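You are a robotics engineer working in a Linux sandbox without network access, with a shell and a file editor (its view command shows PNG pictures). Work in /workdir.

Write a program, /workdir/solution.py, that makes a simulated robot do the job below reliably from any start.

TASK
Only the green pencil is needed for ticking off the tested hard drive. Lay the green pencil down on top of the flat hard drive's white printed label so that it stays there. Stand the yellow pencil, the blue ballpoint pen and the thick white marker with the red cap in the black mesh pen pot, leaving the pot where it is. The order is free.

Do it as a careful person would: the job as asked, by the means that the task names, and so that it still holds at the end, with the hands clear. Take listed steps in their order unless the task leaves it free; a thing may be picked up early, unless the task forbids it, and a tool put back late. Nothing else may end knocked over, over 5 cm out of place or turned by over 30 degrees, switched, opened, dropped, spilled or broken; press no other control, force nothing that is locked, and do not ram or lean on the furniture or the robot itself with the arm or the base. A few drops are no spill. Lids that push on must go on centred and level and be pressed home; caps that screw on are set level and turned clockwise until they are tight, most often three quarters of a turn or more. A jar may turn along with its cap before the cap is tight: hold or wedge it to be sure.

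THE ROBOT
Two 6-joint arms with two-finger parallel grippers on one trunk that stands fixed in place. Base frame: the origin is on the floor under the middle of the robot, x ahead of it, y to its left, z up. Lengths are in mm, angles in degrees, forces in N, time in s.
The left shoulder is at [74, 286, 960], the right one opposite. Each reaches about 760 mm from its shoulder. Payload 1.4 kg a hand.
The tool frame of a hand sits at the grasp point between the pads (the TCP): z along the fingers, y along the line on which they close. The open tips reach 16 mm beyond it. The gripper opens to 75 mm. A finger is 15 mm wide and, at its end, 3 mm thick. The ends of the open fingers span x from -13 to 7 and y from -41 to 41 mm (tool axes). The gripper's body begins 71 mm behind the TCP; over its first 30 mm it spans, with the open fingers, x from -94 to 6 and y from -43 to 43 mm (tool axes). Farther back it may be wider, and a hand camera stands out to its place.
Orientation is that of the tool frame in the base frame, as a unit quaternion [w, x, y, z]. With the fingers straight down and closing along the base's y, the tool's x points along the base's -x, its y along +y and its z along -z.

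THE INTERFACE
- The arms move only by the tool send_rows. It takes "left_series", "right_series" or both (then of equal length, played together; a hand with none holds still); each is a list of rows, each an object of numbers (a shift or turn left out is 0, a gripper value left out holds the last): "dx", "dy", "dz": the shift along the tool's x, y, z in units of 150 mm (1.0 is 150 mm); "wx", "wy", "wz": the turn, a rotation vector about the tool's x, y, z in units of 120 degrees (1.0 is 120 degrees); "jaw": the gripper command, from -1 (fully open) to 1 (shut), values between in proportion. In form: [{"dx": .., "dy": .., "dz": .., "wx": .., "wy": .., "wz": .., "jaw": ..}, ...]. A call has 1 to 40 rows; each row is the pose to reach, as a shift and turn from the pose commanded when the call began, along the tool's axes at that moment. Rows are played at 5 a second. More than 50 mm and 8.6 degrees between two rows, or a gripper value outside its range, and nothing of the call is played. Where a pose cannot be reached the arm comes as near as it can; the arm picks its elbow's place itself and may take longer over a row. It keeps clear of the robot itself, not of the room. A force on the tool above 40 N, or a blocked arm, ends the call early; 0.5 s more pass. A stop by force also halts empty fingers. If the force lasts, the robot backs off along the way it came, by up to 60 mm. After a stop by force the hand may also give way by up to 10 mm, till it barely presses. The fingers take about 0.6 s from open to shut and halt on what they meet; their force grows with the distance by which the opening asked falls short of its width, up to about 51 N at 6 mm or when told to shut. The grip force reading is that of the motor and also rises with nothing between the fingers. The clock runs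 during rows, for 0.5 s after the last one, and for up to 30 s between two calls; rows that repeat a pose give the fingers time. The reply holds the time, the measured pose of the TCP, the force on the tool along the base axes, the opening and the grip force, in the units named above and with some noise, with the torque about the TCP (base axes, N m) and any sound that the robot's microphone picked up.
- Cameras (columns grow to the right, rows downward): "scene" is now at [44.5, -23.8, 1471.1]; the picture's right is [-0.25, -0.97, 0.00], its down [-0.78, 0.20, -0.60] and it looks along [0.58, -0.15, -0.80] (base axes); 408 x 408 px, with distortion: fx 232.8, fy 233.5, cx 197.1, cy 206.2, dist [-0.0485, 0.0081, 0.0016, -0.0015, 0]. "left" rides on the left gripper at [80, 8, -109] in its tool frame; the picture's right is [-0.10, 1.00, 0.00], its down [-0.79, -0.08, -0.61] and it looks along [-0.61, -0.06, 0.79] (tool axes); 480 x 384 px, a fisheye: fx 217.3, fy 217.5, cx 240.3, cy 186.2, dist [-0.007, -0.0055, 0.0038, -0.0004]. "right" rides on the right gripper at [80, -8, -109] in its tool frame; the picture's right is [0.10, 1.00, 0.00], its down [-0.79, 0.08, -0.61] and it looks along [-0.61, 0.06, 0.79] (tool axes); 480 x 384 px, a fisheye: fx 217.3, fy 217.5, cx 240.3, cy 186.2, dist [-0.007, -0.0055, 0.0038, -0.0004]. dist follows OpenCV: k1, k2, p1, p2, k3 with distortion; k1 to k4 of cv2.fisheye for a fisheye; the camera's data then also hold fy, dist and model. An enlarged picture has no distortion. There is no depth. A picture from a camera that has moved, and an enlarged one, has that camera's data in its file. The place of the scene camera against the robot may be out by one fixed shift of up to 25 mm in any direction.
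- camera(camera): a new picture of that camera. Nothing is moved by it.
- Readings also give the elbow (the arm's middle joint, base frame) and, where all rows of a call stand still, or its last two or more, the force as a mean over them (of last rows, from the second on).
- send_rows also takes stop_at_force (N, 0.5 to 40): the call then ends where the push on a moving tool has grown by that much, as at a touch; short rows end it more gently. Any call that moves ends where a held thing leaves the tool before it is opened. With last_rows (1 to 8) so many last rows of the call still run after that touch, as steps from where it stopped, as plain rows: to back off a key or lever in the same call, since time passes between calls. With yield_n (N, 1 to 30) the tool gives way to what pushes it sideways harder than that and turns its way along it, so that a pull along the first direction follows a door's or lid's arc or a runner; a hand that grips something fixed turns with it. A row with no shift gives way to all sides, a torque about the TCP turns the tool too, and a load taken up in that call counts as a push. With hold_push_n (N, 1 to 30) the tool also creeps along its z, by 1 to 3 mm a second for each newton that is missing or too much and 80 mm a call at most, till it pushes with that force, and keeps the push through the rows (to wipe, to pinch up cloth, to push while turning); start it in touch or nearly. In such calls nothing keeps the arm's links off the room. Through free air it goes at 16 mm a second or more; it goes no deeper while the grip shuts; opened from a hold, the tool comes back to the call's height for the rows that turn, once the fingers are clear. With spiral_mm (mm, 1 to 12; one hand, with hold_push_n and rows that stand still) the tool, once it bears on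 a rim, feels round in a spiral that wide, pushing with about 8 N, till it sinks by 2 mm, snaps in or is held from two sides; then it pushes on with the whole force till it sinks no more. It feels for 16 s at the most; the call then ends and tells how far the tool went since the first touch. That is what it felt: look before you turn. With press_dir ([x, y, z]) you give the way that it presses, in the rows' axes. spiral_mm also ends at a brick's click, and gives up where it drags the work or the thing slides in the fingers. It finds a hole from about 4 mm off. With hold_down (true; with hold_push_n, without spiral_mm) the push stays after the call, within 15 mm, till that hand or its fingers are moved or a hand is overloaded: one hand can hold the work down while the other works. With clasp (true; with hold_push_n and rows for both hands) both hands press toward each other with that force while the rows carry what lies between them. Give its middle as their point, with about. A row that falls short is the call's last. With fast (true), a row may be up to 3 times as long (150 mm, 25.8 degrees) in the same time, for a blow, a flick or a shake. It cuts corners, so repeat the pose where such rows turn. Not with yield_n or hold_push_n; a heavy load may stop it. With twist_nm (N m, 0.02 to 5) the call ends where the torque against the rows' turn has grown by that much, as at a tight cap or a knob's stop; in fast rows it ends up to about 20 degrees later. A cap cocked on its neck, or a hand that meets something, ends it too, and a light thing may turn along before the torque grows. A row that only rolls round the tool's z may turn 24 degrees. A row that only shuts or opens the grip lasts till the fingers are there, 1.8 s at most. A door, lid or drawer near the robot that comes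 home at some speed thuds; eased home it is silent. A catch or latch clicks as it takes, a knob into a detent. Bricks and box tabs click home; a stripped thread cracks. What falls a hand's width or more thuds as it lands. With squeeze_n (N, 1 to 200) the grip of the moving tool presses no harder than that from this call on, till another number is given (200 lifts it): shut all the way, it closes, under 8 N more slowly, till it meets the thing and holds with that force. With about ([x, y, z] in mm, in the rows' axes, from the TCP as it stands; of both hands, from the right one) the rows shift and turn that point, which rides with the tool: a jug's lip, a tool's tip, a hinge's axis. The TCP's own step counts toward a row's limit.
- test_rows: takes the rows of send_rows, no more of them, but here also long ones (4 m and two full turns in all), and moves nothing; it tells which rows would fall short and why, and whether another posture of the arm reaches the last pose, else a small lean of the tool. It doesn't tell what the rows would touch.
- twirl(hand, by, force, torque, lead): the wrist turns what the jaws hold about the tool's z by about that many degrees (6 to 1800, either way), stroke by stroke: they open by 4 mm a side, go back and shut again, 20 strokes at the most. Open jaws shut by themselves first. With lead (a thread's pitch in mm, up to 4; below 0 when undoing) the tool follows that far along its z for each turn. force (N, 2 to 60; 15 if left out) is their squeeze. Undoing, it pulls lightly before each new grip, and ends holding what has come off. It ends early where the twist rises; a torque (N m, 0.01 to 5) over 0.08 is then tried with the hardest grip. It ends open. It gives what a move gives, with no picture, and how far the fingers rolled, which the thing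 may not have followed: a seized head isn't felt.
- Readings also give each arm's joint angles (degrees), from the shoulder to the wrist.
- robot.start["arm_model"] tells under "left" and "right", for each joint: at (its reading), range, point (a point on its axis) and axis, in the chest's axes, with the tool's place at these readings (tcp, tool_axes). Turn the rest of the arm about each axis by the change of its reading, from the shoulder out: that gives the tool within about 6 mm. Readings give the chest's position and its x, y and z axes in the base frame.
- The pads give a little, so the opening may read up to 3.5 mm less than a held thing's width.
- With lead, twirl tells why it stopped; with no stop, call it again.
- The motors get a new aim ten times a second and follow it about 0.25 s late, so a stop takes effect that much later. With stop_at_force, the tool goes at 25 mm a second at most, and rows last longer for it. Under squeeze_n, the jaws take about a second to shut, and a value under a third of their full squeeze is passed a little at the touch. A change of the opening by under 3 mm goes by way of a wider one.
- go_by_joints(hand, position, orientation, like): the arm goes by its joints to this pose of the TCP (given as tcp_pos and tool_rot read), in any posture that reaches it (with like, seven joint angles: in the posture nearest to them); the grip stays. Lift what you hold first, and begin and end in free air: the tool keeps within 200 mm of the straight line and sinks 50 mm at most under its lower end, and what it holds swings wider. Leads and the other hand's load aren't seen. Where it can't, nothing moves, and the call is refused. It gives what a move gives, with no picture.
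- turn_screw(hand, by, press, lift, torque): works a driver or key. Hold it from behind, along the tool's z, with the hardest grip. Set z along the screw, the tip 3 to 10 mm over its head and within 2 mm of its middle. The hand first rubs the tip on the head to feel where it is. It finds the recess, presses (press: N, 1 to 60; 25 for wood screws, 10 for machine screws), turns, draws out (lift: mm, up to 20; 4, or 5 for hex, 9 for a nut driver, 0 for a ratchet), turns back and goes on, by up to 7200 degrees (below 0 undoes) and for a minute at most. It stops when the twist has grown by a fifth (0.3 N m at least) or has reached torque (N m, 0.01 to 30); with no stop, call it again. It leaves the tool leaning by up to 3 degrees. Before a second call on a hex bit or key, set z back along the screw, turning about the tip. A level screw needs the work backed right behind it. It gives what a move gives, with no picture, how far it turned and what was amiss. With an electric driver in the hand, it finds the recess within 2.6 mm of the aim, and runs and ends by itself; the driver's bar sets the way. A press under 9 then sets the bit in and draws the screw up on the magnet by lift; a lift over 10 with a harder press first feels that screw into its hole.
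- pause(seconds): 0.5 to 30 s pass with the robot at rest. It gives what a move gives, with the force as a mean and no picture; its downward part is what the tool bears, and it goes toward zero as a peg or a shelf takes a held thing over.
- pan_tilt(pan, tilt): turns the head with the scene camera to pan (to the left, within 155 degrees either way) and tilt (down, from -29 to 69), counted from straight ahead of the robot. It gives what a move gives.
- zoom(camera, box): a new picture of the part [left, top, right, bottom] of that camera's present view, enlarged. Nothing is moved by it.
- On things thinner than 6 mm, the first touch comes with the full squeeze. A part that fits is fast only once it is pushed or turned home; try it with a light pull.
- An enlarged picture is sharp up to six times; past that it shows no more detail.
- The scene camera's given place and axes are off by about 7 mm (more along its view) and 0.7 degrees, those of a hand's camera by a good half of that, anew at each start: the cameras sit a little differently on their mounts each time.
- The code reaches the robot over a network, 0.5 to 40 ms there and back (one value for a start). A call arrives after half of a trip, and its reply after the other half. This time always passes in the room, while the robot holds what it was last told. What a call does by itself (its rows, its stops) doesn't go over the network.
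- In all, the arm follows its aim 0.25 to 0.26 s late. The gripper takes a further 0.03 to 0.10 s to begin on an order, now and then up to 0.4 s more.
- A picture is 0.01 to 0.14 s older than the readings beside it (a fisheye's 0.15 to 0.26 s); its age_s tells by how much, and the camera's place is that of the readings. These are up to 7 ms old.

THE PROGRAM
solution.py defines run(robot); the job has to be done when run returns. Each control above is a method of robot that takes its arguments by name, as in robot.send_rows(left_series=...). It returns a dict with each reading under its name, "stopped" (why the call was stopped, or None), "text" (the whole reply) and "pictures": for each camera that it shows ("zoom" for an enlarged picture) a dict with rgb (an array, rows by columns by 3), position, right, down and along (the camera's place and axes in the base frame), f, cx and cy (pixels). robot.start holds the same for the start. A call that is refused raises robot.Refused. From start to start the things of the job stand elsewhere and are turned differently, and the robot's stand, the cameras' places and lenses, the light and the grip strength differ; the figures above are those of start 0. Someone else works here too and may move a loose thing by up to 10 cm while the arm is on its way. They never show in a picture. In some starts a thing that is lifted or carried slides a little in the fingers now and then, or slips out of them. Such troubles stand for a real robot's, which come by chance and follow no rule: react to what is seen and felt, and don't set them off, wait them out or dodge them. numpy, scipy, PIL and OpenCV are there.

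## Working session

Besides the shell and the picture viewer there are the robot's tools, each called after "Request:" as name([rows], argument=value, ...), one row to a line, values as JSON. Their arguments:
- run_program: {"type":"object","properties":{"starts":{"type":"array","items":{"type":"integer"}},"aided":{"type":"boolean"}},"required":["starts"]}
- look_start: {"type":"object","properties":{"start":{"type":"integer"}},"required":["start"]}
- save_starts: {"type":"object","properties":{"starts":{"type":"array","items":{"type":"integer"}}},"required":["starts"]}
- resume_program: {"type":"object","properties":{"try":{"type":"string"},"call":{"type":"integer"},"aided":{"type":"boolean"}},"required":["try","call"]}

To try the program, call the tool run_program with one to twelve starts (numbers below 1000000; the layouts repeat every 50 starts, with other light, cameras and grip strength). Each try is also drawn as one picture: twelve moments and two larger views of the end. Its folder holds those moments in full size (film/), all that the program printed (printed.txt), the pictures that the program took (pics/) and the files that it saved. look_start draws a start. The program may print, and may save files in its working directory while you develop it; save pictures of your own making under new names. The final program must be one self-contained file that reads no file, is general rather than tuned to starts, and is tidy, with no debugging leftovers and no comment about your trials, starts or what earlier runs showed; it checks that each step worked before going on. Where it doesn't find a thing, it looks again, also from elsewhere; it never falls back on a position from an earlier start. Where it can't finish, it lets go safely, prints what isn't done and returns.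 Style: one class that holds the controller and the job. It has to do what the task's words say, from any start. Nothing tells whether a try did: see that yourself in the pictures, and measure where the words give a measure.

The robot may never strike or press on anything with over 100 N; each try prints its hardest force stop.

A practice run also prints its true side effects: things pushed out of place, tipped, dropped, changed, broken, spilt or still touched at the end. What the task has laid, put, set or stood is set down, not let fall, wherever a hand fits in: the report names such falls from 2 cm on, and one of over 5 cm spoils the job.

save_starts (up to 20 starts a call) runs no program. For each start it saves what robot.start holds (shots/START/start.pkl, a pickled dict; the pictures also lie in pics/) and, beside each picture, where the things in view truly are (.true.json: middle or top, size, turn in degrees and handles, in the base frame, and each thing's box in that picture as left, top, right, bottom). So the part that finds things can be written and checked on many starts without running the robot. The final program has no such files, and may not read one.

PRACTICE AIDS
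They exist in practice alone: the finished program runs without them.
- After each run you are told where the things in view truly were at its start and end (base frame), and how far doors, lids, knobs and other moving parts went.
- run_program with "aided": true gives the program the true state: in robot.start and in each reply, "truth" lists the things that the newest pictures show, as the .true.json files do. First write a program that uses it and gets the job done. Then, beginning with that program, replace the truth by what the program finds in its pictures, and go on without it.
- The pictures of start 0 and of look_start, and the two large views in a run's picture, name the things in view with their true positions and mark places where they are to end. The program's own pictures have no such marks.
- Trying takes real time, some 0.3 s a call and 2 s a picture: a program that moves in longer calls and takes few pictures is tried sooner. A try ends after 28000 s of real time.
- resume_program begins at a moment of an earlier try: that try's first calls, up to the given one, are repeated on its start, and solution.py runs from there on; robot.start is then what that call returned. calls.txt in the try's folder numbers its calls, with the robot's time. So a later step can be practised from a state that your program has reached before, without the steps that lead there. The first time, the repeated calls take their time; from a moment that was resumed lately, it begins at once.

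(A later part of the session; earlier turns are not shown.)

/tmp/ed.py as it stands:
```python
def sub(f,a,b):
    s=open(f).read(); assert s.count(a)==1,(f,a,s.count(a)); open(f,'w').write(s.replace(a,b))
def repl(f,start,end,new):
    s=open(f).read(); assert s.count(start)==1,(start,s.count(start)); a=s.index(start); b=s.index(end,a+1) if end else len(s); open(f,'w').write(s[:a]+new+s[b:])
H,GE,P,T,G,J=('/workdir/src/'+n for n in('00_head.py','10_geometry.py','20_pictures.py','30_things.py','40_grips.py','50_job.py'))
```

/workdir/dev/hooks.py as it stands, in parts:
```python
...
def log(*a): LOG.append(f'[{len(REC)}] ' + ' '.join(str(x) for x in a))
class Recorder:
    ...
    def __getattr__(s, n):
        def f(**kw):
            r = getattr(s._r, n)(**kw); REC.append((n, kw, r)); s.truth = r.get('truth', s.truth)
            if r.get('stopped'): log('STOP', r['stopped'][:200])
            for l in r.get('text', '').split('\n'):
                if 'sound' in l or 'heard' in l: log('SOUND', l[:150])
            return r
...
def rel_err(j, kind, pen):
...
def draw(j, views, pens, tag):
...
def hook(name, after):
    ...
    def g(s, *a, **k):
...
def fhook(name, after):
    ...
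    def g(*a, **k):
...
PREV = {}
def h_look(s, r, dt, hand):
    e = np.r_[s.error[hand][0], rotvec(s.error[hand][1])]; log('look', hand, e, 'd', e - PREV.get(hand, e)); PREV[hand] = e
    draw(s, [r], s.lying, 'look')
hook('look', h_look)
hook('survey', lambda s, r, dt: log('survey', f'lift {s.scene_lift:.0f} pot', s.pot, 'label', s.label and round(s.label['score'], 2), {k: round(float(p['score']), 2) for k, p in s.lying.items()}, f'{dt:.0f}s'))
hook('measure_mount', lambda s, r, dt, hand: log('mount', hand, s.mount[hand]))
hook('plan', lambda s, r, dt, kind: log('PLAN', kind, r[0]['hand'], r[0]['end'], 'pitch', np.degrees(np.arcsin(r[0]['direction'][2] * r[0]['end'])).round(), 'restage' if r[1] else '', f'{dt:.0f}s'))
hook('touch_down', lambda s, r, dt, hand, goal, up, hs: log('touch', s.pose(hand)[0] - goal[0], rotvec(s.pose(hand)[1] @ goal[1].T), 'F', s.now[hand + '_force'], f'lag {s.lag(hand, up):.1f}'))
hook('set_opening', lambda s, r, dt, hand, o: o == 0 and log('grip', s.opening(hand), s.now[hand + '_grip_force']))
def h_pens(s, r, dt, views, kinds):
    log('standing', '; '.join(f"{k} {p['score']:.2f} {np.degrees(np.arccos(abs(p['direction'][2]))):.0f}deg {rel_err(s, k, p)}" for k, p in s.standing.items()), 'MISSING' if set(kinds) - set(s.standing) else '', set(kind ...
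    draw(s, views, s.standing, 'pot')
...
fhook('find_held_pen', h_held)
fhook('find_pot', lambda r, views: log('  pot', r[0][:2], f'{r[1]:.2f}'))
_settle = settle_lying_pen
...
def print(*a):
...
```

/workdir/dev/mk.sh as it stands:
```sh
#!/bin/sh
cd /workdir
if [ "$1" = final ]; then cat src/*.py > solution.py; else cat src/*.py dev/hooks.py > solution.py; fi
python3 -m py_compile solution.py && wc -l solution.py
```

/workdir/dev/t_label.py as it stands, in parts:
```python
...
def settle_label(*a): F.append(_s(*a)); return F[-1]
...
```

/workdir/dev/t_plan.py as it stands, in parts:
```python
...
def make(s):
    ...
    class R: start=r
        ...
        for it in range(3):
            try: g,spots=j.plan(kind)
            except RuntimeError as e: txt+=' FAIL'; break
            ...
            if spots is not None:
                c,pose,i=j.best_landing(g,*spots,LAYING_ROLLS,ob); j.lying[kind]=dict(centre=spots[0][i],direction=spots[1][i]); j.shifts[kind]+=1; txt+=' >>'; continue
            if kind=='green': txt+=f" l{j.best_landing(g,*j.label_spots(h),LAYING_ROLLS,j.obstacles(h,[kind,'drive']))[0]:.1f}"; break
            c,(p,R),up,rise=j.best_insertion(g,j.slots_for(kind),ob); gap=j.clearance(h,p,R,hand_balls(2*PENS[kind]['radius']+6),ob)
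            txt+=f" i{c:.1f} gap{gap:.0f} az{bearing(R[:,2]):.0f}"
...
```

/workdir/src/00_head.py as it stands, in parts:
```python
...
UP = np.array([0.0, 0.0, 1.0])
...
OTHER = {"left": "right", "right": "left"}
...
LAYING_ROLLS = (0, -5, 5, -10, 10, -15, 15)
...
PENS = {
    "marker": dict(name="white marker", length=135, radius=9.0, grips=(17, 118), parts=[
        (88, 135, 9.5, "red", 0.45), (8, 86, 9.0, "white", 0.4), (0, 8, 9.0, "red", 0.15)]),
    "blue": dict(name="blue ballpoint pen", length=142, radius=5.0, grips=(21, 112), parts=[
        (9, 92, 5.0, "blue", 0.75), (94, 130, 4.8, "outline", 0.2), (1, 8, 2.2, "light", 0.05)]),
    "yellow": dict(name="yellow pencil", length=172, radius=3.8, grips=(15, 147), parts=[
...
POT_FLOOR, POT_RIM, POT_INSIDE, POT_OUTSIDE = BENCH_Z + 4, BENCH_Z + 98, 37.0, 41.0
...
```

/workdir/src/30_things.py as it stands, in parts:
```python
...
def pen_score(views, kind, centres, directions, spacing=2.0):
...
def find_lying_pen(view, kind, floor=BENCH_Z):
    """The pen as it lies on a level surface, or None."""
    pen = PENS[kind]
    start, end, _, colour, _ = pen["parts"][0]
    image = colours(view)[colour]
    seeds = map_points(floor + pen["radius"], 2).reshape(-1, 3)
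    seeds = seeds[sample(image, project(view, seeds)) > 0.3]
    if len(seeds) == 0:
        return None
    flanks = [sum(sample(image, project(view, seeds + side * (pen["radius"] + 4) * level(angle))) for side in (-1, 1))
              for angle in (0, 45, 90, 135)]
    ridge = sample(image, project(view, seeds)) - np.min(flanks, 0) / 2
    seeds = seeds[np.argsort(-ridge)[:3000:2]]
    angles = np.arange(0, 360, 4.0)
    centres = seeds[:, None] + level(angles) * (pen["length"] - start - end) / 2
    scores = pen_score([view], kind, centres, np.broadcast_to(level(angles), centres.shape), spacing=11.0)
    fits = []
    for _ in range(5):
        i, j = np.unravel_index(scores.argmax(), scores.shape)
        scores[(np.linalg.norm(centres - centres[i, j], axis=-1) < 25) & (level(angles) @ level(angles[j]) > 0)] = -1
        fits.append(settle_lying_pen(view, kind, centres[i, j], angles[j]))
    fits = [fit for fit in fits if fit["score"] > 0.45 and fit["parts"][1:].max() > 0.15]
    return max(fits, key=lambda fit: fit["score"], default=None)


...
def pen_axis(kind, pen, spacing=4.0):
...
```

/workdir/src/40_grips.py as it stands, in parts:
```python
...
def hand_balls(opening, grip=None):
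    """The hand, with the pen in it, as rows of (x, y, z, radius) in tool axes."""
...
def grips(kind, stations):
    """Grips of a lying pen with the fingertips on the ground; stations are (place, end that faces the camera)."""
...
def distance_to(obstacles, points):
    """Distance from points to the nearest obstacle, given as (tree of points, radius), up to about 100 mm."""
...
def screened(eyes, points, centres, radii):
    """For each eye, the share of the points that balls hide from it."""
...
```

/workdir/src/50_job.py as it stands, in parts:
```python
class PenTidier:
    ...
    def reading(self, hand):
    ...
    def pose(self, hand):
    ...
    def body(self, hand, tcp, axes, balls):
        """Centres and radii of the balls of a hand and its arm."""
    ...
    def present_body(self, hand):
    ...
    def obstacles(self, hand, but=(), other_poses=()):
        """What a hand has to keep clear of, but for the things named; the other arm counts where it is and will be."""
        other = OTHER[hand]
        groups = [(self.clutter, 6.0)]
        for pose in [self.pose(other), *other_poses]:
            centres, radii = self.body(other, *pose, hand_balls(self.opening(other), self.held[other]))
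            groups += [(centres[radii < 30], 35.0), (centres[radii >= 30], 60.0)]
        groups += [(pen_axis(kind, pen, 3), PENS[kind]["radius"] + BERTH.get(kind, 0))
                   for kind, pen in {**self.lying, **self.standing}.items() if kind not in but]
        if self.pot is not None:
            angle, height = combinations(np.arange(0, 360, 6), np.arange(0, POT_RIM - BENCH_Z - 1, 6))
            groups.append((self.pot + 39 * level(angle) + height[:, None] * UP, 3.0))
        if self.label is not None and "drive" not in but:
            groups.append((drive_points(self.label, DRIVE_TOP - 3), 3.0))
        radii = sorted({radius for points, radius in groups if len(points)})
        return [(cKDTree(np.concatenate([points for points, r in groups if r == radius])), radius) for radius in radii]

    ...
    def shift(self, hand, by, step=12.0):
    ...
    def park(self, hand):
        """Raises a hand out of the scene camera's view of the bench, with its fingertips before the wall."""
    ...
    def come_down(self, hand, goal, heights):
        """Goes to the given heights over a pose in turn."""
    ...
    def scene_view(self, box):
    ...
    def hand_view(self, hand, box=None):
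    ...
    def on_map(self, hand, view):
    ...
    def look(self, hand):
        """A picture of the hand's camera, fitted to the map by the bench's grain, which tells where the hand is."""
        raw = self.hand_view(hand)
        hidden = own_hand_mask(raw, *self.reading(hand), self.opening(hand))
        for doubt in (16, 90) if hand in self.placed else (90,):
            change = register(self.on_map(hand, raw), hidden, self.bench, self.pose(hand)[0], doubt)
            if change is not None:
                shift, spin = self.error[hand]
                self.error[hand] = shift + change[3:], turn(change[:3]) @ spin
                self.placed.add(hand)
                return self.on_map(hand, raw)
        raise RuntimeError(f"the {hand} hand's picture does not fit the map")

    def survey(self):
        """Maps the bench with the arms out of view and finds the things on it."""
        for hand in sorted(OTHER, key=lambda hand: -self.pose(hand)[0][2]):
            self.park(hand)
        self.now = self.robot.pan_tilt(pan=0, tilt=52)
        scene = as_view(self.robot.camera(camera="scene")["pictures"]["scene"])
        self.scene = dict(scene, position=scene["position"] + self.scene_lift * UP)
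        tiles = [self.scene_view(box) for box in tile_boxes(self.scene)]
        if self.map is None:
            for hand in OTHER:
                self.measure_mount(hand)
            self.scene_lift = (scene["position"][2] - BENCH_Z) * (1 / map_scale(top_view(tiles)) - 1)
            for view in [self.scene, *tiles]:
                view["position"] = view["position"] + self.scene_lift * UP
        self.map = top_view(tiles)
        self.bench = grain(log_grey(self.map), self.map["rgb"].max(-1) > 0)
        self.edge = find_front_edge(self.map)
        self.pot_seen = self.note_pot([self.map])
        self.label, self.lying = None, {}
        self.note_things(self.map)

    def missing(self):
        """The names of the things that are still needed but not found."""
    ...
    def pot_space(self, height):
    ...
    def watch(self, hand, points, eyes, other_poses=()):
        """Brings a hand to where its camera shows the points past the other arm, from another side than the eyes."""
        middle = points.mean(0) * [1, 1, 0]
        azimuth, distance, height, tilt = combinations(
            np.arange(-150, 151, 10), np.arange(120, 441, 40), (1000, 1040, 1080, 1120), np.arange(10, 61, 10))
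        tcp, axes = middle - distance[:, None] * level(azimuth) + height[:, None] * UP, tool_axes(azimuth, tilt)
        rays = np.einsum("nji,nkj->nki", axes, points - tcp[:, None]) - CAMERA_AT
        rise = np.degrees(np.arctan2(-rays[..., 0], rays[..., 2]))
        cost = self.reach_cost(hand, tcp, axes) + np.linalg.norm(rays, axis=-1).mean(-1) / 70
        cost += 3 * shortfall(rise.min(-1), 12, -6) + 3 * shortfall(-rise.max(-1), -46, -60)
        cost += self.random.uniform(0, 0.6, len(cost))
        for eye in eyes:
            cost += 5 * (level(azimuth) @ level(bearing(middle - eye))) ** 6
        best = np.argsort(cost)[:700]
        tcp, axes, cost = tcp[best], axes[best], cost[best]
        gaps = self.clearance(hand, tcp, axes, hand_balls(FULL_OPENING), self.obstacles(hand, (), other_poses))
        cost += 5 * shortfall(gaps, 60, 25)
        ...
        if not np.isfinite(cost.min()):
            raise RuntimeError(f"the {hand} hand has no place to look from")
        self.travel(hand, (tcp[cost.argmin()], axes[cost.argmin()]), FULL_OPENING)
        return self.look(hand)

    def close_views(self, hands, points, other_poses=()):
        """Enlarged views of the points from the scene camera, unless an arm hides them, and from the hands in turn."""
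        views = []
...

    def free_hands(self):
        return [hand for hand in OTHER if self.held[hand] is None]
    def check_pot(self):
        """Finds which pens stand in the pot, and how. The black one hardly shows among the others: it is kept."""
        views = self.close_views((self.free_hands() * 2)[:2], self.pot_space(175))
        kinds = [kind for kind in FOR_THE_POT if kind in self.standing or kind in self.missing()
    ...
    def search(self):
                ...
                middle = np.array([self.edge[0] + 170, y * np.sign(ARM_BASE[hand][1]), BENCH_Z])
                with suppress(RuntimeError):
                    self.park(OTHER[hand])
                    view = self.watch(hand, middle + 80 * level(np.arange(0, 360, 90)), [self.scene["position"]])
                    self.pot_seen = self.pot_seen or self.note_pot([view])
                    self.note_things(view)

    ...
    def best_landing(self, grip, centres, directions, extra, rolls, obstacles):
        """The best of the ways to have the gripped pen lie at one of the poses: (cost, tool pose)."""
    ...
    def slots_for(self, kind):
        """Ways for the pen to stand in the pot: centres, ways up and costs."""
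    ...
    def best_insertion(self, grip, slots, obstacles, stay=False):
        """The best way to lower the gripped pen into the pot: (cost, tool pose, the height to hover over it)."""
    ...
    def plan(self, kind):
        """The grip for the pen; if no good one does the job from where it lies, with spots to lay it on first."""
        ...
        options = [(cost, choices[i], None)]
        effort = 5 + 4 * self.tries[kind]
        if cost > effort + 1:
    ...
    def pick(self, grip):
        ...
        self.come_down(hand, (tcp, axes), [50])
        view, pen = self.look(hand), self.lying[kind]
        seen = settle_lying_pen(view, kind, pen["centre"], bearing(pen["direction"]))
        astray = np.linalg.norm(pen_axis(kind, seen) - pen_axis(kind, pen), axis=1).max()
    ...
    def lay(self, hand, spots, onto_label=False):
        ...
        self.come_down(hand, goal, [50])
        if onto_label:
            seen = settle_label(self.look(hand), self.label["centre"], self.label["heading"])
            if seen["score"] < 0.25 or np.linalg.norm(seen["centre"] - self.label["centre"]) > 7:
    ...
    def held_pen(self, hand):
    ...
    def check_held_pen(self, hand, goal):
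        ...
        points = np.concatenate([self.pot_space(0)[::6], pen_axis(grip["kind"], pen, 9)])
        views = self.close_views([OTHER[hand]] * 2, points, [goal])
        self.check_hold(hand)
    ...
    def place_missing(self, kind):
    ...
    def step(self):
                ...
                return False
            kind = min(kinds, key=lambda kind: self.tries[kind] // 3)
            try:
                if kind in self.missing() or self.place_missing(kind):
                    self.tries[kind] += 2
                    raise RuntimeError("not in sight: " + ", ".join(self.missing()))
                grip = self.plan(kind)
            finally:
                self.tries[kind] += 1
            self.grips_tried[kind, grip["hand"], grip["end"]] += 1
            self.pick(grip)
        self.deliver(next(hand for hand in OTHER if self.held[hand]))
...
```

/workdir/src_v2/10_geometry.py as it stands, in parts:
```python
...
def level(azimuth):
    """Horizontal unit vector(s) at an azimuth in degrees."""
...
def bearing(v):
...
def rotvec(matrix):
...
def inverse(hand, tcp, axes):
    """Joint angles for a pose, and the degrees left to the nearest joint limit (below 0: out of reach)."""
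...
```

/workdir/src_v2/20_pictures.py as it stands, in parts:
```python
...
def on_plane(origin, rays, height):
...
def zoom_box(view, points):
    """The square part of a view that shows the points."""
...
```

```bash
cd /workdir && cat > /tmp/e3.py <<'EOF'
exec(open('/tmp/ed.py').read())
repl(J,'            kind = min(kinds, key','            self.pick(grip)','''            kind = min(kinds, key=lambda kind: self.tries[kind] // 3)
            if kind in self.missing() or self.place_missing(kind):
                self.tries[kind] += 3
                raise RuntimeError("not in sight: " + ", ".join(self.missing()))
            self.tries[kind] += 1
            grip = self.plan(kind)
            self.grips_tried[kind, grip["hand"], grip["end"]] += 1
''')
sub(J,'effort = 5 + 4 * self.tries[kind]','effort = 1 + 4 * self.tries[kind]')
sub(J,'''        raise RuntimeError(f"the {hand} hand's picture does not fit the map")
''','''        return None
''')
sub(J,'''        """A picture of the hand's camera, fitted to the map by the bench's grain, which tells where the hand is."""''',
'''        """A picture of the hand's camera, fitted to the map by the bench's grain, which tells where the hand is.
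        None if it does not fit."""''')
sub(J,'''            raise RuntimeError(f"the {hand} hand has no place to look from")''','''            return None''')
sub(J,'''        """Brings a hand to where its camera shows the points past the other arm, from another side than the eyes."""''',
'''        """A look of a hand at the points, past the other arm and from another side than the eyes; or None."""''')
repl(J,'    def close_views','    def free_hands','''    def close_views(self, points, other_poses=()):
        """Enlarged views of the points: two of the free hands, and the scene camera's unless an arm hides them."""
        views, eyes = [], []
        if sum(screened(self.scene["position"], points, *self.present_body(hand)) for hand in OTHER) < 0.3:
            views.append(self.scene_view(zoom_box(self.scene, points)))
            eyes.append(self.scene["position"])
        wanted = len(views) + 2
        for hand in (self.free_hands() * 4)[:4]:
            view = self.watch(hand, points, eyes, other_poses)
            eyes.append(self.pose(hand)[0])
            if view is not None:
                views.append(self.on_map(hand, self.hand_view(hand, zoom_box(view, points))))
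            if len(views) == wanted:
                break
        if len(views) < 2:
            raise RuntimeError("the pot cannot be seen from two sides")
        return views

''')
sub(J,'self.close_views((self.free_hands() * 2)[:2], self.pot_space(175))','self.close_views(self.pot_space(175))')
sub(J,'self.close_views([OTHER[hand]] * 2, points, [goal])','self.close_views(points, [goal])')
sub(J,'''                with suppress(RuntimeError):
                    self.park(OTHER[hand])
                    view = self.watch(hand, middle + 80 * level(np.arange(0, 360, 90)), [self.scene["position"]])
''','''                self.park(OTHER[hand])
                view = self.watch(hand, middle + 80 * level(np.arange(0, 360, 90)), [self.scene["position"]])
                if view is not None:
''')
sub(J,'''        view, pen = self.look(hand), self.lying[kind]
''','''        view, pen = self.look(hand) or self.look_from_higher(hand), self.lying[kind]
''')
sub(J,'''        if onto_label:
            seen = settle_label(self.look(hand), self''','''        view = self.look(hand) or self.look_from_higher(hand)
        if onto_label:
            seen = settle_label(view, self''')
sub(J,'''        else:
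            with suppress(RuntimeError):
                self.look(hand)
''','')
sub(J,'''    def survey(self):''','''    def look_from_higher(self, hand):
        """A second look; where that does not fit the map either, the hand is taken to be off as it was before."""
        tcp, axes = self.pose(hand)
        self.shift(hand, 65 * UP)
        view = self.look(hand) or self.on_map(hand, self.hand_view(hand))
        self.come_down(hand, (tcp, axes), [30, 0])
        return view

    def survey(self):''')
EOF
python3 /tmp/e3.py; cat dev/maps.py dev/t_label.py; python3 dev/t_label.py 2>&1 | tail -40
```

```text
exec(open('dev/lib.py').read()); exec(open('dev/replay.py').read())
S=pickle.load(open('dev/survey.pkl','rb')); out={s:d['tv'] for s,d in S.items()}
if os.path.exists('dev/maps.pkl'): out=pickle.load(open('dev/maps.pkl','rb'))
for run in sys.argv[1:]:
    j,g,REC=replay(run,16); j.map.pop('colours',None); out[run]=j.map
for v in out.values(): v['rgb']=v['rgb'].astype(np.float32)
pickle.dump(out,open('dev/maps.pkl','wb'))
exec(open('dev/lib.py').read())
F=[]; _s=settle_label
def settle_label(*a): F.append(_s(*a)); return F[-1]
for k,v in pickle.load(open('dev/maps.pkl','rb')).items():
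    F.clear(); t0=time.time(); find_label(v); print(k,[(round(float(f['score']),2),f['centre'][:2].round().tolist()) for f in sorted(F,key=lambda f:-f['score'])[:3]],round(time.time()-t0,1))
1 [(0.81, [582.0, -217.0]), (-0.05, [759.0, -528.0]), (-0.21, [774.0, 444.0])] 1.1
2 [(0.76, [656.0, -131.0]), (-0.43, [788.0, -550.0]), (-0.44, [745.0, 189.0])] 1.0
5 [(0.85, [684.0, -57.0]), (-0.41, [748.0, 205.0]), (-0.42, [791.0, -555.0])] 0.9
8 [(0.81, [604.0, -242.0]), (-0.04, [769.0, -520.0]), (-0.45, [790.0, 439.0])] 1.0
14 [(0.77, [585.0, -50.0]), (-0.18, [741.0, -534.0]), (-0.2, [768.0, 464.0])] 1.2
15 [(0.8, [544.0, -289.0]), (-0.11, [753.0, 374.0]), (-0.28, [742.0, -557.0])] 1.1
19 [(0.78, [446.0, -57.0]), (0.0, [690.0, -425.0]), (-0.24, [732.0, 518.0])] 1.6
24 [(0.87, [536.0, -233.0]), (0.02, [757.0, 2.0]), (-0.1, [725.0, 450.0])] 1.3
27 [(0.88, [562.0, -75.0]), (-0.11, [760.0, -435.0]), (-0.31, [787.0, 515.0])] 1.3
28 [(0.89, [683.0, -244.0]), (-0.47, [670.0, 307.0]), (-0.52, [396.0, 601.0])] 0.8
010_start3 [(0.81, [562.0, -179.0]), (0.29, [853.0, 2.0]), (0.2, [848.0, 218.0])] 1.2
010_start1 [(0.72, [584.0, -218.0]), (0.15, [861.0, -34.0]), (0.14, [849.0, 193.0])] 1.3
010_start8 [(0.94, [594.0, -237.0]), (0.15, [850.0, -31.0]), (0.04, [842.0, 186.0])] 1.1
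010_start21 [(0.92, [530.0, -233.0]), (0.26, [819.0, -5.0]), (0.17, [799.0, 201.0])] 1.2
```

```bash
cd /workdir && cat > /tmp/e4.py <<'EOF'
exec(open('/tmp/ed.py').read())
K='/workdir/dev/hooks.py'
repl(K,'def h_look','hook(\'survey\'','''def h_look(s, r, dt, hand):
    if r is None: log('LOOK FAILED', hand, s.pose(hand)[0]); return
    e = np.r_[s.error[hand][0], rotvec(s.error[hand][1])]; log('  look', hand, e, 'd', e - PREV.get(hand, e)); PREV[hand] = e
    r['hidden'] = 1
    if s.pose(hand)[0][2] < 900: draw(s, [r], s.lying, 'look')
hook('look', h_look)
hook('watch', lambda s, r, dt, hand, *a: r is None and log('WATCH FAILED', hand))
''')
repl(K,"hook('plan'","hook('set_opening'",'''hook('plan', lambda s, r, dt, kind: log('PLAN', kind, r['hand'], r['end'], 'pitch', np.degrees(np.arcsin(r['direction'][2] * r['end'])).round(), 'restage' if r['spots'] else '', f'{dt:.0f}s'))
def h_touch(s, r, dt, hand, goal, hs):
    log('touch', s.pose(hand)[0] - goal[0], rotvec(s.pose(hand)[1] @ goal[1].T), 'F', s.now[hand + '_force'], f'lag {s.reading(hand)[0][2] - s.aim[hand][0][2]:.1f}')
    if s.held[hand] and s.pose(hand)[0][2] > 850:
        k = s.held[hand]['kind']; p = s.held_pen(hand); log('  release', k, slot(s, p), rel_err(s, k, p))
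def slot(s, p):
    a, b = (on_plane(p['centre'], p['direction'], z) - s.pot for z in (POT_FLOOR, POT_RIM))
    return f"{np.linalg.norm(a[:2]):.0f}@{bearing(a):.0f}>{np.linalg.norm(b[:2]):.0f}@{bearing(b):.0f} {np.degrees(np.arccos(abs(p['direction'][2]))):.0f}deg"
hook('touch_down', h_touch)
''')
repl(K,'def h_pens','fhook(\'find_pot\'','''VIEWS = []
hook('close_views', lambda s, r, dt, *a: VIEWS.__setitem__(slice(None), r))
def h_pens(s, r, dt):
    log('standing', '; '.join(f"{k} {p['score']:.2f} {slot(s, p)} {rel_err(s, k, p)}" for k, p in s.standing.items()))
    draw(s, VIEWS, s.standing, 'pot')
hook('check_pot', h_pens)
J = []
def h_held(r, views, kind, pen, *a):
    if r is None: log('HELD NOT SEEN', kind, len(views)); draw(J[0], views, {kind: pen}, 'unseen'); return
    log('held', kind, f"{r['score']:.2f}", [round(float(pen_score([v], kind, r['centre'], r['direction'])), 2) for v in views], 'shift', r['centre'] - pen['centre'], f"{np.degrees(np.arccos(min(1, r['direction'] @ pen['direction']))):.1f}deg", rel_err(J[0], kind, r)); draw(J[0], views, {kind: r}, 'held')
fhook('find_held_pen', h_held)
''')
sub(K,"""f"err {pen['centre'] + off - t['centre']} tt{t['tilt']}\"""","""f"err {(pen['centre'] + off - t['centre']).round().astype(int)}\"""")
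sub(K,"        def f(**kw):\n","        def f(**kw):\n")
EOF
python3 /tmp/e4.py; cat > /tmp/e5.py <<'EOF'
exec(open('/tmp/ed.py').read())
K='/workdir/dev/t_plan.py'
sub(K,"try: g,spots=j.plan(kind)","try: j.tries[kind]+=1; g=j.plan(kind); spots=g['spots']")
sub(K,"c,pose,i=j.best_landing(g,*spots,LAYING_ROLLS,ob); j.lying[kind]=dict(centre=spots[0][i],direction=spots[1][i]); j.shifts[kind]+=1;","c,pose=j.best_landing(g,*spots,LAYING_ROLLS,ob); j.lying[kind]=dict(centre=pose[0]+pose[1]@g['centre'],direction=pose[1]@g['direction']);")
sub(K,"c,(p,R),up,rise=j.best_insertion(g,j.slots_for(kind),ob);","c,(p,R),rise=j.best_insertion(g,j.slots_for(kind),ob); up=-g['end']*R@g['direction'];")
EOF
python3 /tmp/e5.py; dev/mk.sh; ls shots; (python3 dev/t_plan.py 0 1 2 3 4 5 6 7 8 9 10 11 12 13 14 > /tmp/a.txt 2>&1 &  python3 dev/t_plan.py 15 16 17 18 19 20 21 22 23 24 25 26 27 28 29 > /tmp/b.txt 2>&1; wait); cat /tmp/a.txt /tmp/b.txt
```

```text
1547 solution.py
0
1
10
11
12
13
14
15
16
17
18
19
2
20
21
22
23
24
25
26
27
28
29
3
4
5
6
7
8
9
0 b: l+1 a-30 p1.5 >> l+1 a10 p0.2 i0.6 gap9 az-88 s13 l5 | m: l-1 a-10 p0.3 >> l+1 a10 p0.2 i0.6 gap12 az32 s13 l1 | y: r+1 a0 p1.2 i2.6 gap9 az2 s7 l6 | g: r+1 a10 p0.2 l0.5 19
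1 b: l-1 a10 p1.7 >> l+1 a0 p0.0 i1.7 gap6 az-82 s13 l5 | m: l+1 a0 p0.0 >> l+1 a0 p0.0 i0.2 gap12 az26 s13 l1 | y: l+1 a-10 p1.4 i3.9 gap7 az8 s7 l6 | g: r+1 a-20 p0.6 l0.0 20
2 b: l+1 a-30 p2.3 >> l+1 a10 p0.2 i6.5 gap4 az-34 s15 l5 | m: l-1 a0 p0.0 >> l+1 a0 p0.0 i0.0 gap12 az-40 s13 l1 | y: l-1 a20 p0.6 i2.9 gap8 az2 s4 l7 | g: r-1 a-45 p3.3 l0.5 15
3 b: r+1 a10 p0.2 i6.8 gap11 az49 s10 l5 | m: l-1 a10 p0.6 i3.0 gap6 az-4 s5 l1 | y: l+1 a10 p0.2 i0.2 gap14 az-22 s15 l7 | g: r-1 a-20 p0.6 l0.0 12
4 b: r+1 a0 p0.9 i0.0 gap16 az86 s11 l5 | m: l+1 a0 p0.0 i0.0 gap13 az-58 s14 l1 | y: l+1 a0 p0.0 >> r+1 a0 p0.0 i0.0 gap19 az86 s8 l6 | g: r-1 a0 p0.1 l0.3 14
5 b: l+1 a20 p2.0 i6.0 gap14 az-64 s12 l5 | m: l+1 a0 p0.2 i7.8 gap3 az20 s11 l1 | y: r-1 a0 p3.6 i0.3 gap10 az32 s8 l6 | g: r-1 a-45 p3.3 l3.9 13
6 b: r+1 a-10 p0.4 >> r+1 a0 p0.0 i0.5 gap15 az68 s13 l5 | m: l+1 a0 p0.0 i0.0 gap14 az-76 s15 l1 | y: r+1 a0 p1.2 i0.0 gap15 az92 s7 l6 | g: r+1 a-20 p0.6 l0.2 15
7 b: r-1 a0 p0.0 >> r+1 a-10 p0.2 i6.8 gap3 az-10 s15 l5 | m: l-1 a10 p0.2 i0.4 gap11 az-34 s13 l1 | y: l-1 a0 p0.0 >> l+1 a10 p0.2 i1.1 gap10 az32 s7 l6 | g: r+1 a0 p0.0 l0.0 20
8 b: l+1 a10 p0.4 i6.1 gap3 az38 s12 l5 | m: l+1 a0 p1.6 i0.4 gap14 az32 s15 l1 | y: l+1 a20 p0.6 i0.2 gap12 az-29 s8 l6 | g: r-1 a-20 p0.6 l0.1 10
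9 b: r+1 a0 p0.0 i0.0 gap10 az44 s11 l5 | m: l-1 a0 p0.0 i0.0 gap12 az-76 s13 l1 | y: l+1 a0 p0.0 i1.0 gap10 az26 s7 l6 | g: r-1 a10 p0.2 l0.5 9
10 b: r-1 a0 p0.0 >> r+1 a10 p0.2 i0.1 gap10 az80 s13 l5 | m: l+1 a0 p0.2 i0.0 gap10 az-76 s13 l1 | y: l-1 a-20 p0.6 >> l+1 a10 p0.2 i1.1 gap11 az-10 s7 l6 | g: r-1 a-30 p1.4 l0.4 17
11 b: l+1 a-10 p0.3 >> l+1 a-10 p0.2 i9.6 gap3 az-40 s8 l7 | m: l+1 a0 p0.0 i0.0 gap12 az-58 s15 l1 | y: l+1 a29 p3.3 i0.3 gap11 az-11 s5 l6 | g: r-1 a-30 p1.4 l0.8 12
12 b: l-1 a10 p0.6 >> l+1 a0 p0.0 i0.3 gap11 az-94 s12 l5 | m: l+1 a0 p0.0 i0.2 gap12 az26 s12 l1 | y: r+1 a10 p0.5 i0.1 gap11 az44 s8 l6 | g: r+1 a10 p0.2 l0.8 14
13 b: l+1 a29 p3.6 i0.5 gap13 az-58 s11 l5 | m: l+1 a0 p0.0 >> r+1 a0 p0.1 i0.4 gap9 az50 s14 l1 | y: l+1 a0 p0.0 i0.2 gap10 az-70 s7 l6 | g: r+1 a-30 p1.4 l1.1 14
14 b: l+1 a-30 p1.7 >> l+1 a0 p1.1 i0.7 gap8 az-76 s14 l5 | m: l+1 a0 p0.0 >> l+1 a0 p0.0 i0.3 gap13 az38 s13 l1 | y: l+1 a0 p0.0 i0.0 gap12 az-70 s7 l6 | g: r+1 a-30 p1.4 l0.5 20
15 b: r-1 a-20 p0.6 >> l+1 a10 p0.4 i0.0 gap11 az-64 s11 l5 | m: l+1 a0 p4.9 i0.3 gap13 az44 s14 l1 | y: l+1 a10 p0.2 i0.6 gap11 az38 s8 l6 | g: r+1 a-10 p0.2 l0.0 12
16 b: l+1 a10 p3.7 i0.7 gap9 az51 s12 l5 | m: l+1 a10 p0.2 i0.3 gap12 az-58 s13 l1 | y: l+1 a10 p0.2 i0.7 gap11 az39 s7 l6 | g: r+1 a-10 p0.2 l0.0 9
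17 b: r+1 a29 p2.6 i0.1 gap13 az75 s11 l5 | m: l+1 a0 p0.0 i0.0 gap14 az-76 s14 l1 | y: l-1 a29 p1.3 i0.0 gap11 az-33 s7 l6 | g: r+1 a-38 p2.3 l0.0 8
18 b: l-1 a-30 p1.4 >> l+1 a0 p0.0 i0.9 gap8 az-82 s13 l5 | m: l-1 a0 p0.0 >> l+1 a0 p0.0 i0.3 gap12 az32 s14 l1 | y: l-1 a10 p0.8 i5.1 gap5 az8 s7 l6 | g: r-1 a10 p0.2 l0.0 20
19 b: r+1 a10 p2.0 i0.3 gap9 az80 s13 l5 | m: l-1 a10 p0.2 i0.3 gap12 az-34 s13 l1 | y: l+1 a10 p0.2 i0.3 gap11 az-10 s7 l6 | g: r+1 a0 p0.0 l0.0 9
20 b: r+1 a-20 p0.6 >> r+1 a0 p0.0 i2.1 gap6 az86 s13 l5 | m: l+1 a0 p0.1 >> l-1 a0 p0.0 i0.0 gap11 az-46 s13 l1 | y: r+1 a-10 p1.4 i4.9 gap8 az-10 s5 l6 | g: r-1 a-20 p0.6 l0.0 23
21 b: r+1 a0 p0.0 i0.0 gap16 az86 s11 l5 | m: l+1 a0 p0.0 i0.0 gap12 az-58 s13 l1 | y: l+1 a10 p0.2 i0.1 gap11 az-64 s8 l6 | g: r+1 a0 p0.0 l0.0 10
22 b: l-1 a-20 p0.6 >> l+1 a0 p0.0 i0.3 gap16 az-52 s12 l5 | m: l-1 a0 p0.0 i3.3 gap6 az26 s15 l1 | y: r+1 a10 p4.0 i0.7 gap10 az-22 s7 l6 | g: r+1 a10 p0.2 l0.1 14
23 b: l+1 a-38 p2.5 >> l+1 a10 p0.2 i7.2 gap3 az32 s13 l5 | m: l+1 a0 p0.0 >> l+1 a0 p0.0 i0.3 gap14 az38 s15 l1 | y: l+1 a10 p1.7 i0.7 gap10 az-10 s7 l6 | g: r-1 a-20 p0.6 l0.1 19
24 b: r-1 a-20 p0.6 >> r+1 a0 p0.0 i6.8 gap4 az-10 s15 l5 | m: l-1 a0 p0.1 >> l+1 a0 p0.0 i0.4 gap12 az32 s13 l1 | y: r+1 a0 p0.6 i2.7 gap8 az26 s7 l6 | g: r-1 a0 p0.0 l0.0 19
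25 b: r+1 a-20 p0.6 >> r+1 a0 p0.0 i0.1 gap10 az98 s11 l5 | m: l+1 a0 p0.0 i1.4 gap9 az-64 s14 l1 | y: r-1 a10 p1.1 i0.0 gap10 az92 s7 l6 | g: r+1 a0 p0.0 l0.1 14
26 b: r+1 a-20 p0.6 >> r+1 a0 p0.0 i0.0 gap16 az92 s12 l5 | m: l+1 a0 p0.0 >> l-1 a0 p0.0 i0.0 gap13 az-82 s14 l1 | y: r-1 a20 p0.7 i0.0 gap14 az87 s7 l6 | g: r-1 a-10 p0.2 l0.0 20
27 b: l+1 a-30 p1.7 >> l+1 a10 p0.2 i0.0 gap11 az-52 s11 l5 | m: l-1 a10 p0.2 i0.8 gap12 az50 s13 l1 | y: l+1 a10 p0.2 i0.8 gap11 az50 s7 l6 | g: r+1 a10 p0.2 l0.4 13
28 b: r-1 a-30 p1.4 >> l+1 a0 p0.0 i0.0 gap16 az-70 s11 l5 | m: l+1 a-20 p0.6 >> l-1 a10 p0.2 i0.6 gap12 az44 s15 l1 | y: l+1 a0 p4.8 i0.0 gap18 az-70 s7 l6 | g: r+1 a-38 p2.3 l0.0 19
29 b: r+1 a0 p0.0 >> r+1 a0 p0.0 i0.0 gap13 az92 s12 l5 | m: l-1 a0 p0.4 i0.0 gap11 az-70 s13 l1 | y: l+1 a10 p0.2 i0.2 gap11 az-52 s7 l6 | g: r-1 a0 p0.0 l0.1 16
```

```bash
cd /workdir && cat > /tmp/e6.py <<'EOF'
exec(open('/tmp/ed.py').read())
sub(H,'grips=(21, 112)','grips=(14, 115)')
sub(J,'groups += [(pen_axis(kind, pen, 3), PENS','groups += [(pen_axis(kind, pen, 3)[2:-2], PENS')
EOF
python3 /tmp/e6.py; dev/mk.sh; (python3 dev/t_plan.py 1 2 3 5 7  > /tmp/a.txt 2>&1 &  python3 dev/t_plan.py 8 11 20 23 24 > /tmp/b.txt 2>&1; wait); cat /tmp/a.txt /tmp/b.txt
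```

```text
1547 solution.py
1 b: l-1 a20 p1.6 >> l+1 a-10 p0.2 i0.7 gap8 az-81 s13 l5 | m: l+1 a0 p0.0 >> l+1 a0 p0.0 i0.2 gap12 az26 s13 l1 | y: l-1 a0 p0.1 i0.0 gap11 az-82 s7 l6 | g: r+1 a-20 p0.6 l0.0 25
2 b: l+1 a-30 p2.3 >> l+1 a10 p0.2 i5.3 gap4 az-34 s15 l5 | m: l-1 a0 p0.0 >> l-1 a0 p0.0 i0.0 gap12 az-40 s13 l1 | y: l-1 a20 p0.6 i1.3 gap10 az2 s5 l6 | g: r-1 a-45 p3.3 l0.5 20
3 b: r+1 a10 p0.2 i6.7 gap12 az49 s10 l5 | m: l-1 a10 p0.6 i3.0 gap6 az-4 s5 l1 | y: l+1 a0 p0.0 i0.1 gap13 az-28 s15 l7 | g: r-1 a-20 p0.6 l0.0 15
5 b: l+1 a20 p1.9 i5.9 gap19 az-69 s12 l5 | m: l+1 a0 p0.2 i6.3 gap5 az20 s2 l1 | y: r-1 a0 p3.6 i0.4 gap10 az62 s13 l7 | g: r-1 a-45 p3.3 l3.9 17
7 b: r-1 a-10 p0.2 >> l+1 a29 p1.4 i3.2 gap8 az-61 s10 l7 | m: l-1 a10 p0.2 i0.4 gap11 az-34 s13 l1 | y: l-1 a0 p0.0 >> r+1 a10 p0.2 i0.0 gap14 az57 s7 l6 | g: r+1 a0 p0.0 l0.0 23
8 b: l+1 a10 p0.4 i5.3 gap5 az-83 s14 l7 | m: l+1 a0 p1.6 i0.4 gap14 az32 s15 l1 | y: l+1 a0 p0.0 i0.1 gap13 az-46 s6 l6 | g: r-1 a-20 p0.6 l0.1 10
11 b: l+1 a-10 p0.3 >> l+1 a-10 p0.5 i8.4 gap4 az-40 s8 l7 | m: l+1 a0 p0.0 i0.0 gap12 az-58 s15 l1 | y: l+1 a29 p3.3 i0.1 gap13 az-30 s5 l6 | g: r-1 a-30 p1.4 l0.8 16
20 b: r+1 a-20 p0.6 >> r+1 a0 p0.0 i2.0 gap7 az86 s13 l5 | m: l+1 a0 p0.1 >> l+1 a0 p0.0 i0.0 gap11 az-46 s13 l1 | y: r+1 a-10 p1.4 i1.2 gap11 az-4 s7 l6 | g: r-1 a-20 p0.6 l0.0 23
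23 b: l+1 a-38 p2.5 >> l+1 a10 p0.2 i6.1 gap4 az32 s13 l5 | m: l+1 a0 p0.0 >> l+1 a0 p0.0 i0.3 gap14 az38 s15 l1 | y: l+1 a0 p0.5 i0.7 gap12 az-10 s7 l6 | g: r-1 a-20 p0.6 l0.1 23
24 b: r-1 a-20 p0.6 >> r+1 a-10 p0.2 i6.1 gap4 az-10 s15 l5 | m: l-1 a0 p0.1 >> l+1 a0 p0.0 i0.4 gap12 az32 s13 l1 | y: r+1 a0 p0.6 i0.1 gap12 az62 s7 l6 | g: r-1 a0 p0.0 l0.0 23
```

```bash
cd /workdir && cat dev/t_plot.py; cat > /tmp/t.py <<'EOF'
import sys; sys.argv=['x']; __name__='m'
exec(open('dev/t_plan.py').read())
for s in (2,8,11,23,24):
    j=make(s); kind='blue'; sl=j.slots_for(kind)
    print(s,'pot',j.pot,'res',[bearing(p['centre']-j.pot).round() for p in j.standing.values()])
    for g in grips(kind,[(14,1)]):
        h=g['hand']; ob=j.obstacles(h,[kind]); c,(p,R),rise=j.best_insertion(g,sl,ob)
        if not c<10: continue
        B=hand_balls(16); cen,rad=j.body(h,p-4*UP,R,B); d=distance_to(ob,cen)-rad; i=d.argmin()
        print('  ',h,np.degrees(np.arcsin(g['direction'][2])).round(),f'c {c:.1f} az {bearing(R[:,2]):.0f} tilt {np.degrees(np.arccos(-R[2,2])):.0f} slot {bearing(p-j.pot):.0f} gap {d.min():.1f} ball',B[i] if i<len(B) else i,'margin',inverse(h,p,R)[1].round())
EOF
python3 /tmp/t.py
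```

```text
import sys
_a=sys.argv; __name__='x'
exec(open('dev/t_plan.py').read())
COL=dict(red=(0,0,255),black=(0,0,0),blue=(255,100,0),marker=(200,0,200),yellow=(0,200,230))
rows=[]
for s in map(int,_a[1:]):
    j=make(s); ims=[]
    for kind in('blue','marker','yellow'):
        im=np.full((300,300,3),255,np.uint8); px=lambda p:(int(150-2*(p[1]-j.pot[1])),int(130-2*(p[0]-j.pot[0])))
        cv2.circle(im,px(j.pot),74,(0,0,0),1)
        for it in range(3):
            try: g,spots=j.plan(kind)
            except RuntimeError: break
            h=g['hand']; ob=j.obstacles(h,[kind])
            if spots is not None:
                c,pose,i=j.best_landing(g,*spots,LAYING_ROLLS,ob); j.lying[kind]=dict(centre=spots[0][i],direction=spots[1][i]); j.shifts[kind]+=1; continue
            c,(p,R),up,rise=j.best_insertion(g,j.slots_for(kind),ob); b=hand_balls(2*PENS[kind]['radius']+6)
            for q in b:
                w=p+R@q[:3]
                if w[2]-q[3]<910: cv2.circle(im,px(w),int(2*q[3]),(0,160,0),1)
            cen=p+R@g['centre']
            for k,pen in{**j.standing,kind:dict(centre=cen,direction=up)}.items():
                ax=pen_axis(k,pen); ax=ax[np.argsort(ax[:,2])]; cv2.line(im,px(ax[0]),px(ax[-1]),COL[k],1); cv2.circle(im,px(ax[-1]),int(2*PENS[k]['radius']),COL[k],-1); cv2.circle(im,px(ax[0]),int(2*PENS[k]['radius']),COL[k],1)
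            cv2.putText(im,f"{s} {h[0]} {c:.1f} gap {j.clearance(h,p,R,b,ob):.0f} t{np.degrees(np.arccos(-R[2,2])):.0f}",(3,14),0,.5,(0,0,0))
            foot=cen-up*PENS[kind]['length']/2; out=unit(up*[1,1,0]); top=j.pot+98*UP+out*(37-PENS[kind]['radius']); u=unit(top-foot)
            if kind=='marker' and up[2]>np.cos(np.radians(5)): u=UP
            j.standing[kind]=dict(centre=foot+u*PENS[kind]['length']/2,direction=u); del j.lying[kind]; break
        ims.append(im)
    rows.append(np.hstack(ims))
rows=[np.hstack(rows[i:i+2]) for i in range(0,len(rows),2)]
cv2.imwrite('/tmp/p.png',np.vstack(rows))
2 pot [642. 224. 760.] res [np.float64(68.0), np.float64(-116.0)]
   left -10.0 c 5.7 az -34 tilt 95 slot -37 gap 3.6 ball [ -0.2 -15.2 -24.    7.2] margin 14.0
   left 0.0 c 5.8 az -34 tilt 85 slot -37 gap 3.5 ball [ -0.2 -15.2 -24.    7.2] margin 34.0
   left 10.0 c 5.3 az -34 tilt 75 slot -38 gap 3.9 ball [  1.7 -13.3 -12.    5.3] margin 54.0
   left 20.0 c 4.9 az -34 tilt 65 slot -38 gap 4.1 ball [ -2.7  17.6 -38.    9.7] margin 59.0
   left 29.0 c 5.8 az -16 tilt 56 slot -8 gap 4.8 ball [ -0.2 -15.2 -24.    7.2] margin 54.0
8 pot [557.  95. 760.] res [np.float64(-68.0), np.float64(108.0)]
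   left -10.0 c 7.7 az 32 tilt 93 slot 39 gap 2.9 ball [  1.7  13.3 -12.    5.3] margin 13.0
   left 0.0 c 5.7 az -88 tilt 90 slot 21 gap 6.0 ball [ -2.7 -17.6 -38.    9.7] margin 3.0
   left 10.0 c 5.3 az -83 tilt 83 slot 49 gap 5.1 ball [  1.7 -13.3 -12.    5.3] margin 10.0
   left 20.0 c 5.2 az 32 tilt 65 slot 40 gap 3.8 ball [  1.7  13.3 -12.    5.3] margin 32.0
   left 29.0 c 4.6 az -49 tilt 56 slot 11 gap 4.8 ball [ -2.7 -17.6 -38.    9.7] margin 60.0
   left 37.0 c 0.6 az -42 tilt 49 slot 18 gap 7.7 ball [ -2.7  17.6 -38.    9.7] margin 58.0
   right -20.0 c 9.2 az 32 tilt 103 slot 39 gap 2.5 ball [  1.7  13.3 -12.    5.3] margin 8.0
   right -10.0 c 6.2 az 38 tilt 95 slot 45 gap 2.9 ball [  1.7  13.3 -12.    5.3] margin 20.0
   right 0.0 c 6.3 az 38 tilt 85 slot 44 gap 2.8 ball [  1.7  13.3 -12.    5.3] margin 37.0
   right 10.0 c 5.5 az 38 tilt 75 slot 45 gap 3.4 ball [ -2.7 -17.6 -38.    9.7] margin 56.0
   right 20.0 c 5.2 az 38 tilt 65 slot 46 gap 3.5 ball [ -2.7 -17.6 -38.    9.7] margin 48.0
   right 29.0 c 6.8 az 65 tilt 62 slot -168 gap 15.4 ball [ 4.3  9.9 13.   1.9] margin 56.0
   right 37.0 c 6.9 az 41 tilt 56 slot -175 gap 16.1 ball [ 4.3  9.9 13.   1.9] margin 54.0
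11 pot [597. 259. 760.] res [np.float64(-108.0), np.float64(67.0)]
   left -10.0 c 8.4 az -40 tilt 93 slot -54 gap 3.5 ball [  1.7 -13.3 -12.    5.3] margin 10.0
   left 0.0 c 6.6 az -4 tilt 85 slot 2 gap 2.6 ball [  1.7  13.3 -12.    5.3] margin 22.0
   left 10.0 c 5.6 az -4 tilt 75 slot 3 gap 3.3 ball [  1.7  13.3 -12.    5.3] margin 41.0
   left 20.0 c 5.2 az -4 tilt 65 slot 4 gap 3.5 ball [ -8.7  13.3 -12.    5.3] margin 61.0
   left 29.0 c 4.9 az -10 tilt 56 slot -2 gap 4.0 ball [  1.7  13.3 -12.    5.3] margin 71.0
   left 37.0 c 3.2 az 2 tilt 48 slot -2 gap 5.1 ball [ -2.7 -17.6 -38.    9.7] margin 60.0
   right 0.0 c 6.7 az 44 tilt 94 slot -164 gap 9.2 ball [  3.2 -11.8  -2.    3.8] margin 26.0
23 pot [597. 104. 760.] res [np.float64(-70.0), np.float64(107.0)]
   left -10.0 c 6.9 az 32 tilt 95 slot 39 gap 2.7 ball [  1.7  13.3 -12.    5.3] margin 14.0
   left 0.0 c 7.0 az 32 tilt 85 slot 38 gap 2.6 ball [  1.7  13.3 -12.    5.3] margin 23.0
   left 10.0 c 6.1 az 32 tilt 75 slot 39 gap 3.1 ball [  1.7  13.3 -12.    5.3] margin 28.0
   left 20.0 c 6.4 az 2 tilt 65 slot -13 gap 3.2 ball [ -8.7 -13.3 -12.    5.3] margin 62.0
   left 29.0 c 5.1 az -48 tilt 57 slot 12 gap 4.4 ball [ -2.7 -17.6 -38.    9.7] margin 52.0
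   left 37.0 c 7.1 az -33 tilt 58 slot 161 gap 9.7 ball [-13.6  11.8  -2.    3.8] margin 66.0
   right -20.0 c 9.1 az 32 tilt 103 slot 39 gap 2.1 ball [  1.7  13.3 -12.    5.3] margin 16.0
   right -10.0 c 6.9 az 32 tilt 95 slot 39 gap 2.7 ball [  1.7  13.3 -12.    5.3] margin 28.0
   right 0.0 c 7.0 az 32 tilt 85 slot 38 gap 2.6 ball [  1.7  13.3 -12.    5.3] margin 45.0
   right 10.0 c 6.1 az 32 tilt 75 slot 39 gap 3.1 ball [  1.7  13.3 -12.    5.3] margin 43.0
   right 20.0 c 7.0 az 66 tilt 71 slot -169 gap 14.8 ball [ 4.3  9.9 13.   1.9] margin 50.0
   right 29.0 c 7.1 az 48 tilt 63 slot -173 gap 15.4 ball [ 4.3  9.9 13.   1.9] margin 50.0
24 pot [580.  78. 760.] res [np.float64(92.0), np.float64(-92.0)]
   left -10.0 c 6.6 az -10 tilt 95 slot -13 gap 3.8 ball [ -0.2 -15.2 -24.    7.2] margin 9.0
   left 0.0 c 6.4 az -10 tilt 85 slot -13 gap 3.6 ball [ -2.7  17.6 -38.    9.7] margin 27.0
   left 10.0 c 5.7 az -10 tilt 75 slot -14 gap 4.1 ball [ -2.7  17.6 -38.    9.7] margin 46.0
   left 20.0 c 5.8 az -10 tilt 65 slot -14 gap 4.0 ball [ -2.7  17.6 -38.    9.7] margin 66.0
   left 29.0 c 4.9 az -16 tilt 56 slot -20 gap 3.9 ball [ -2.7  17.6 -38.    9.7] margin 62.0
   right -20.0 c 9.1 az -10 tilt 103 slot -13 gap 2.7 ball [ -2.7  17.6 -38.    9.7] margin 13.0
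   right -10.0 c 6.1 az -10 tilt 95 slot -13 gap 3.8 ball [ -0.2 -15.2 -24.    7.2] margin 30.0
   right 0.0 c 6.4 az -10 tilt 85 slot -13 gap 3.6 ball [ -2.7  17.6 -38.    9.7] margin 32.0
   right 10.0 c 7.6 az 14 tilt 75 slot 36 gap 5.2 ball [ -8.7  13.3 -12.    5.3] margin 51.0
```

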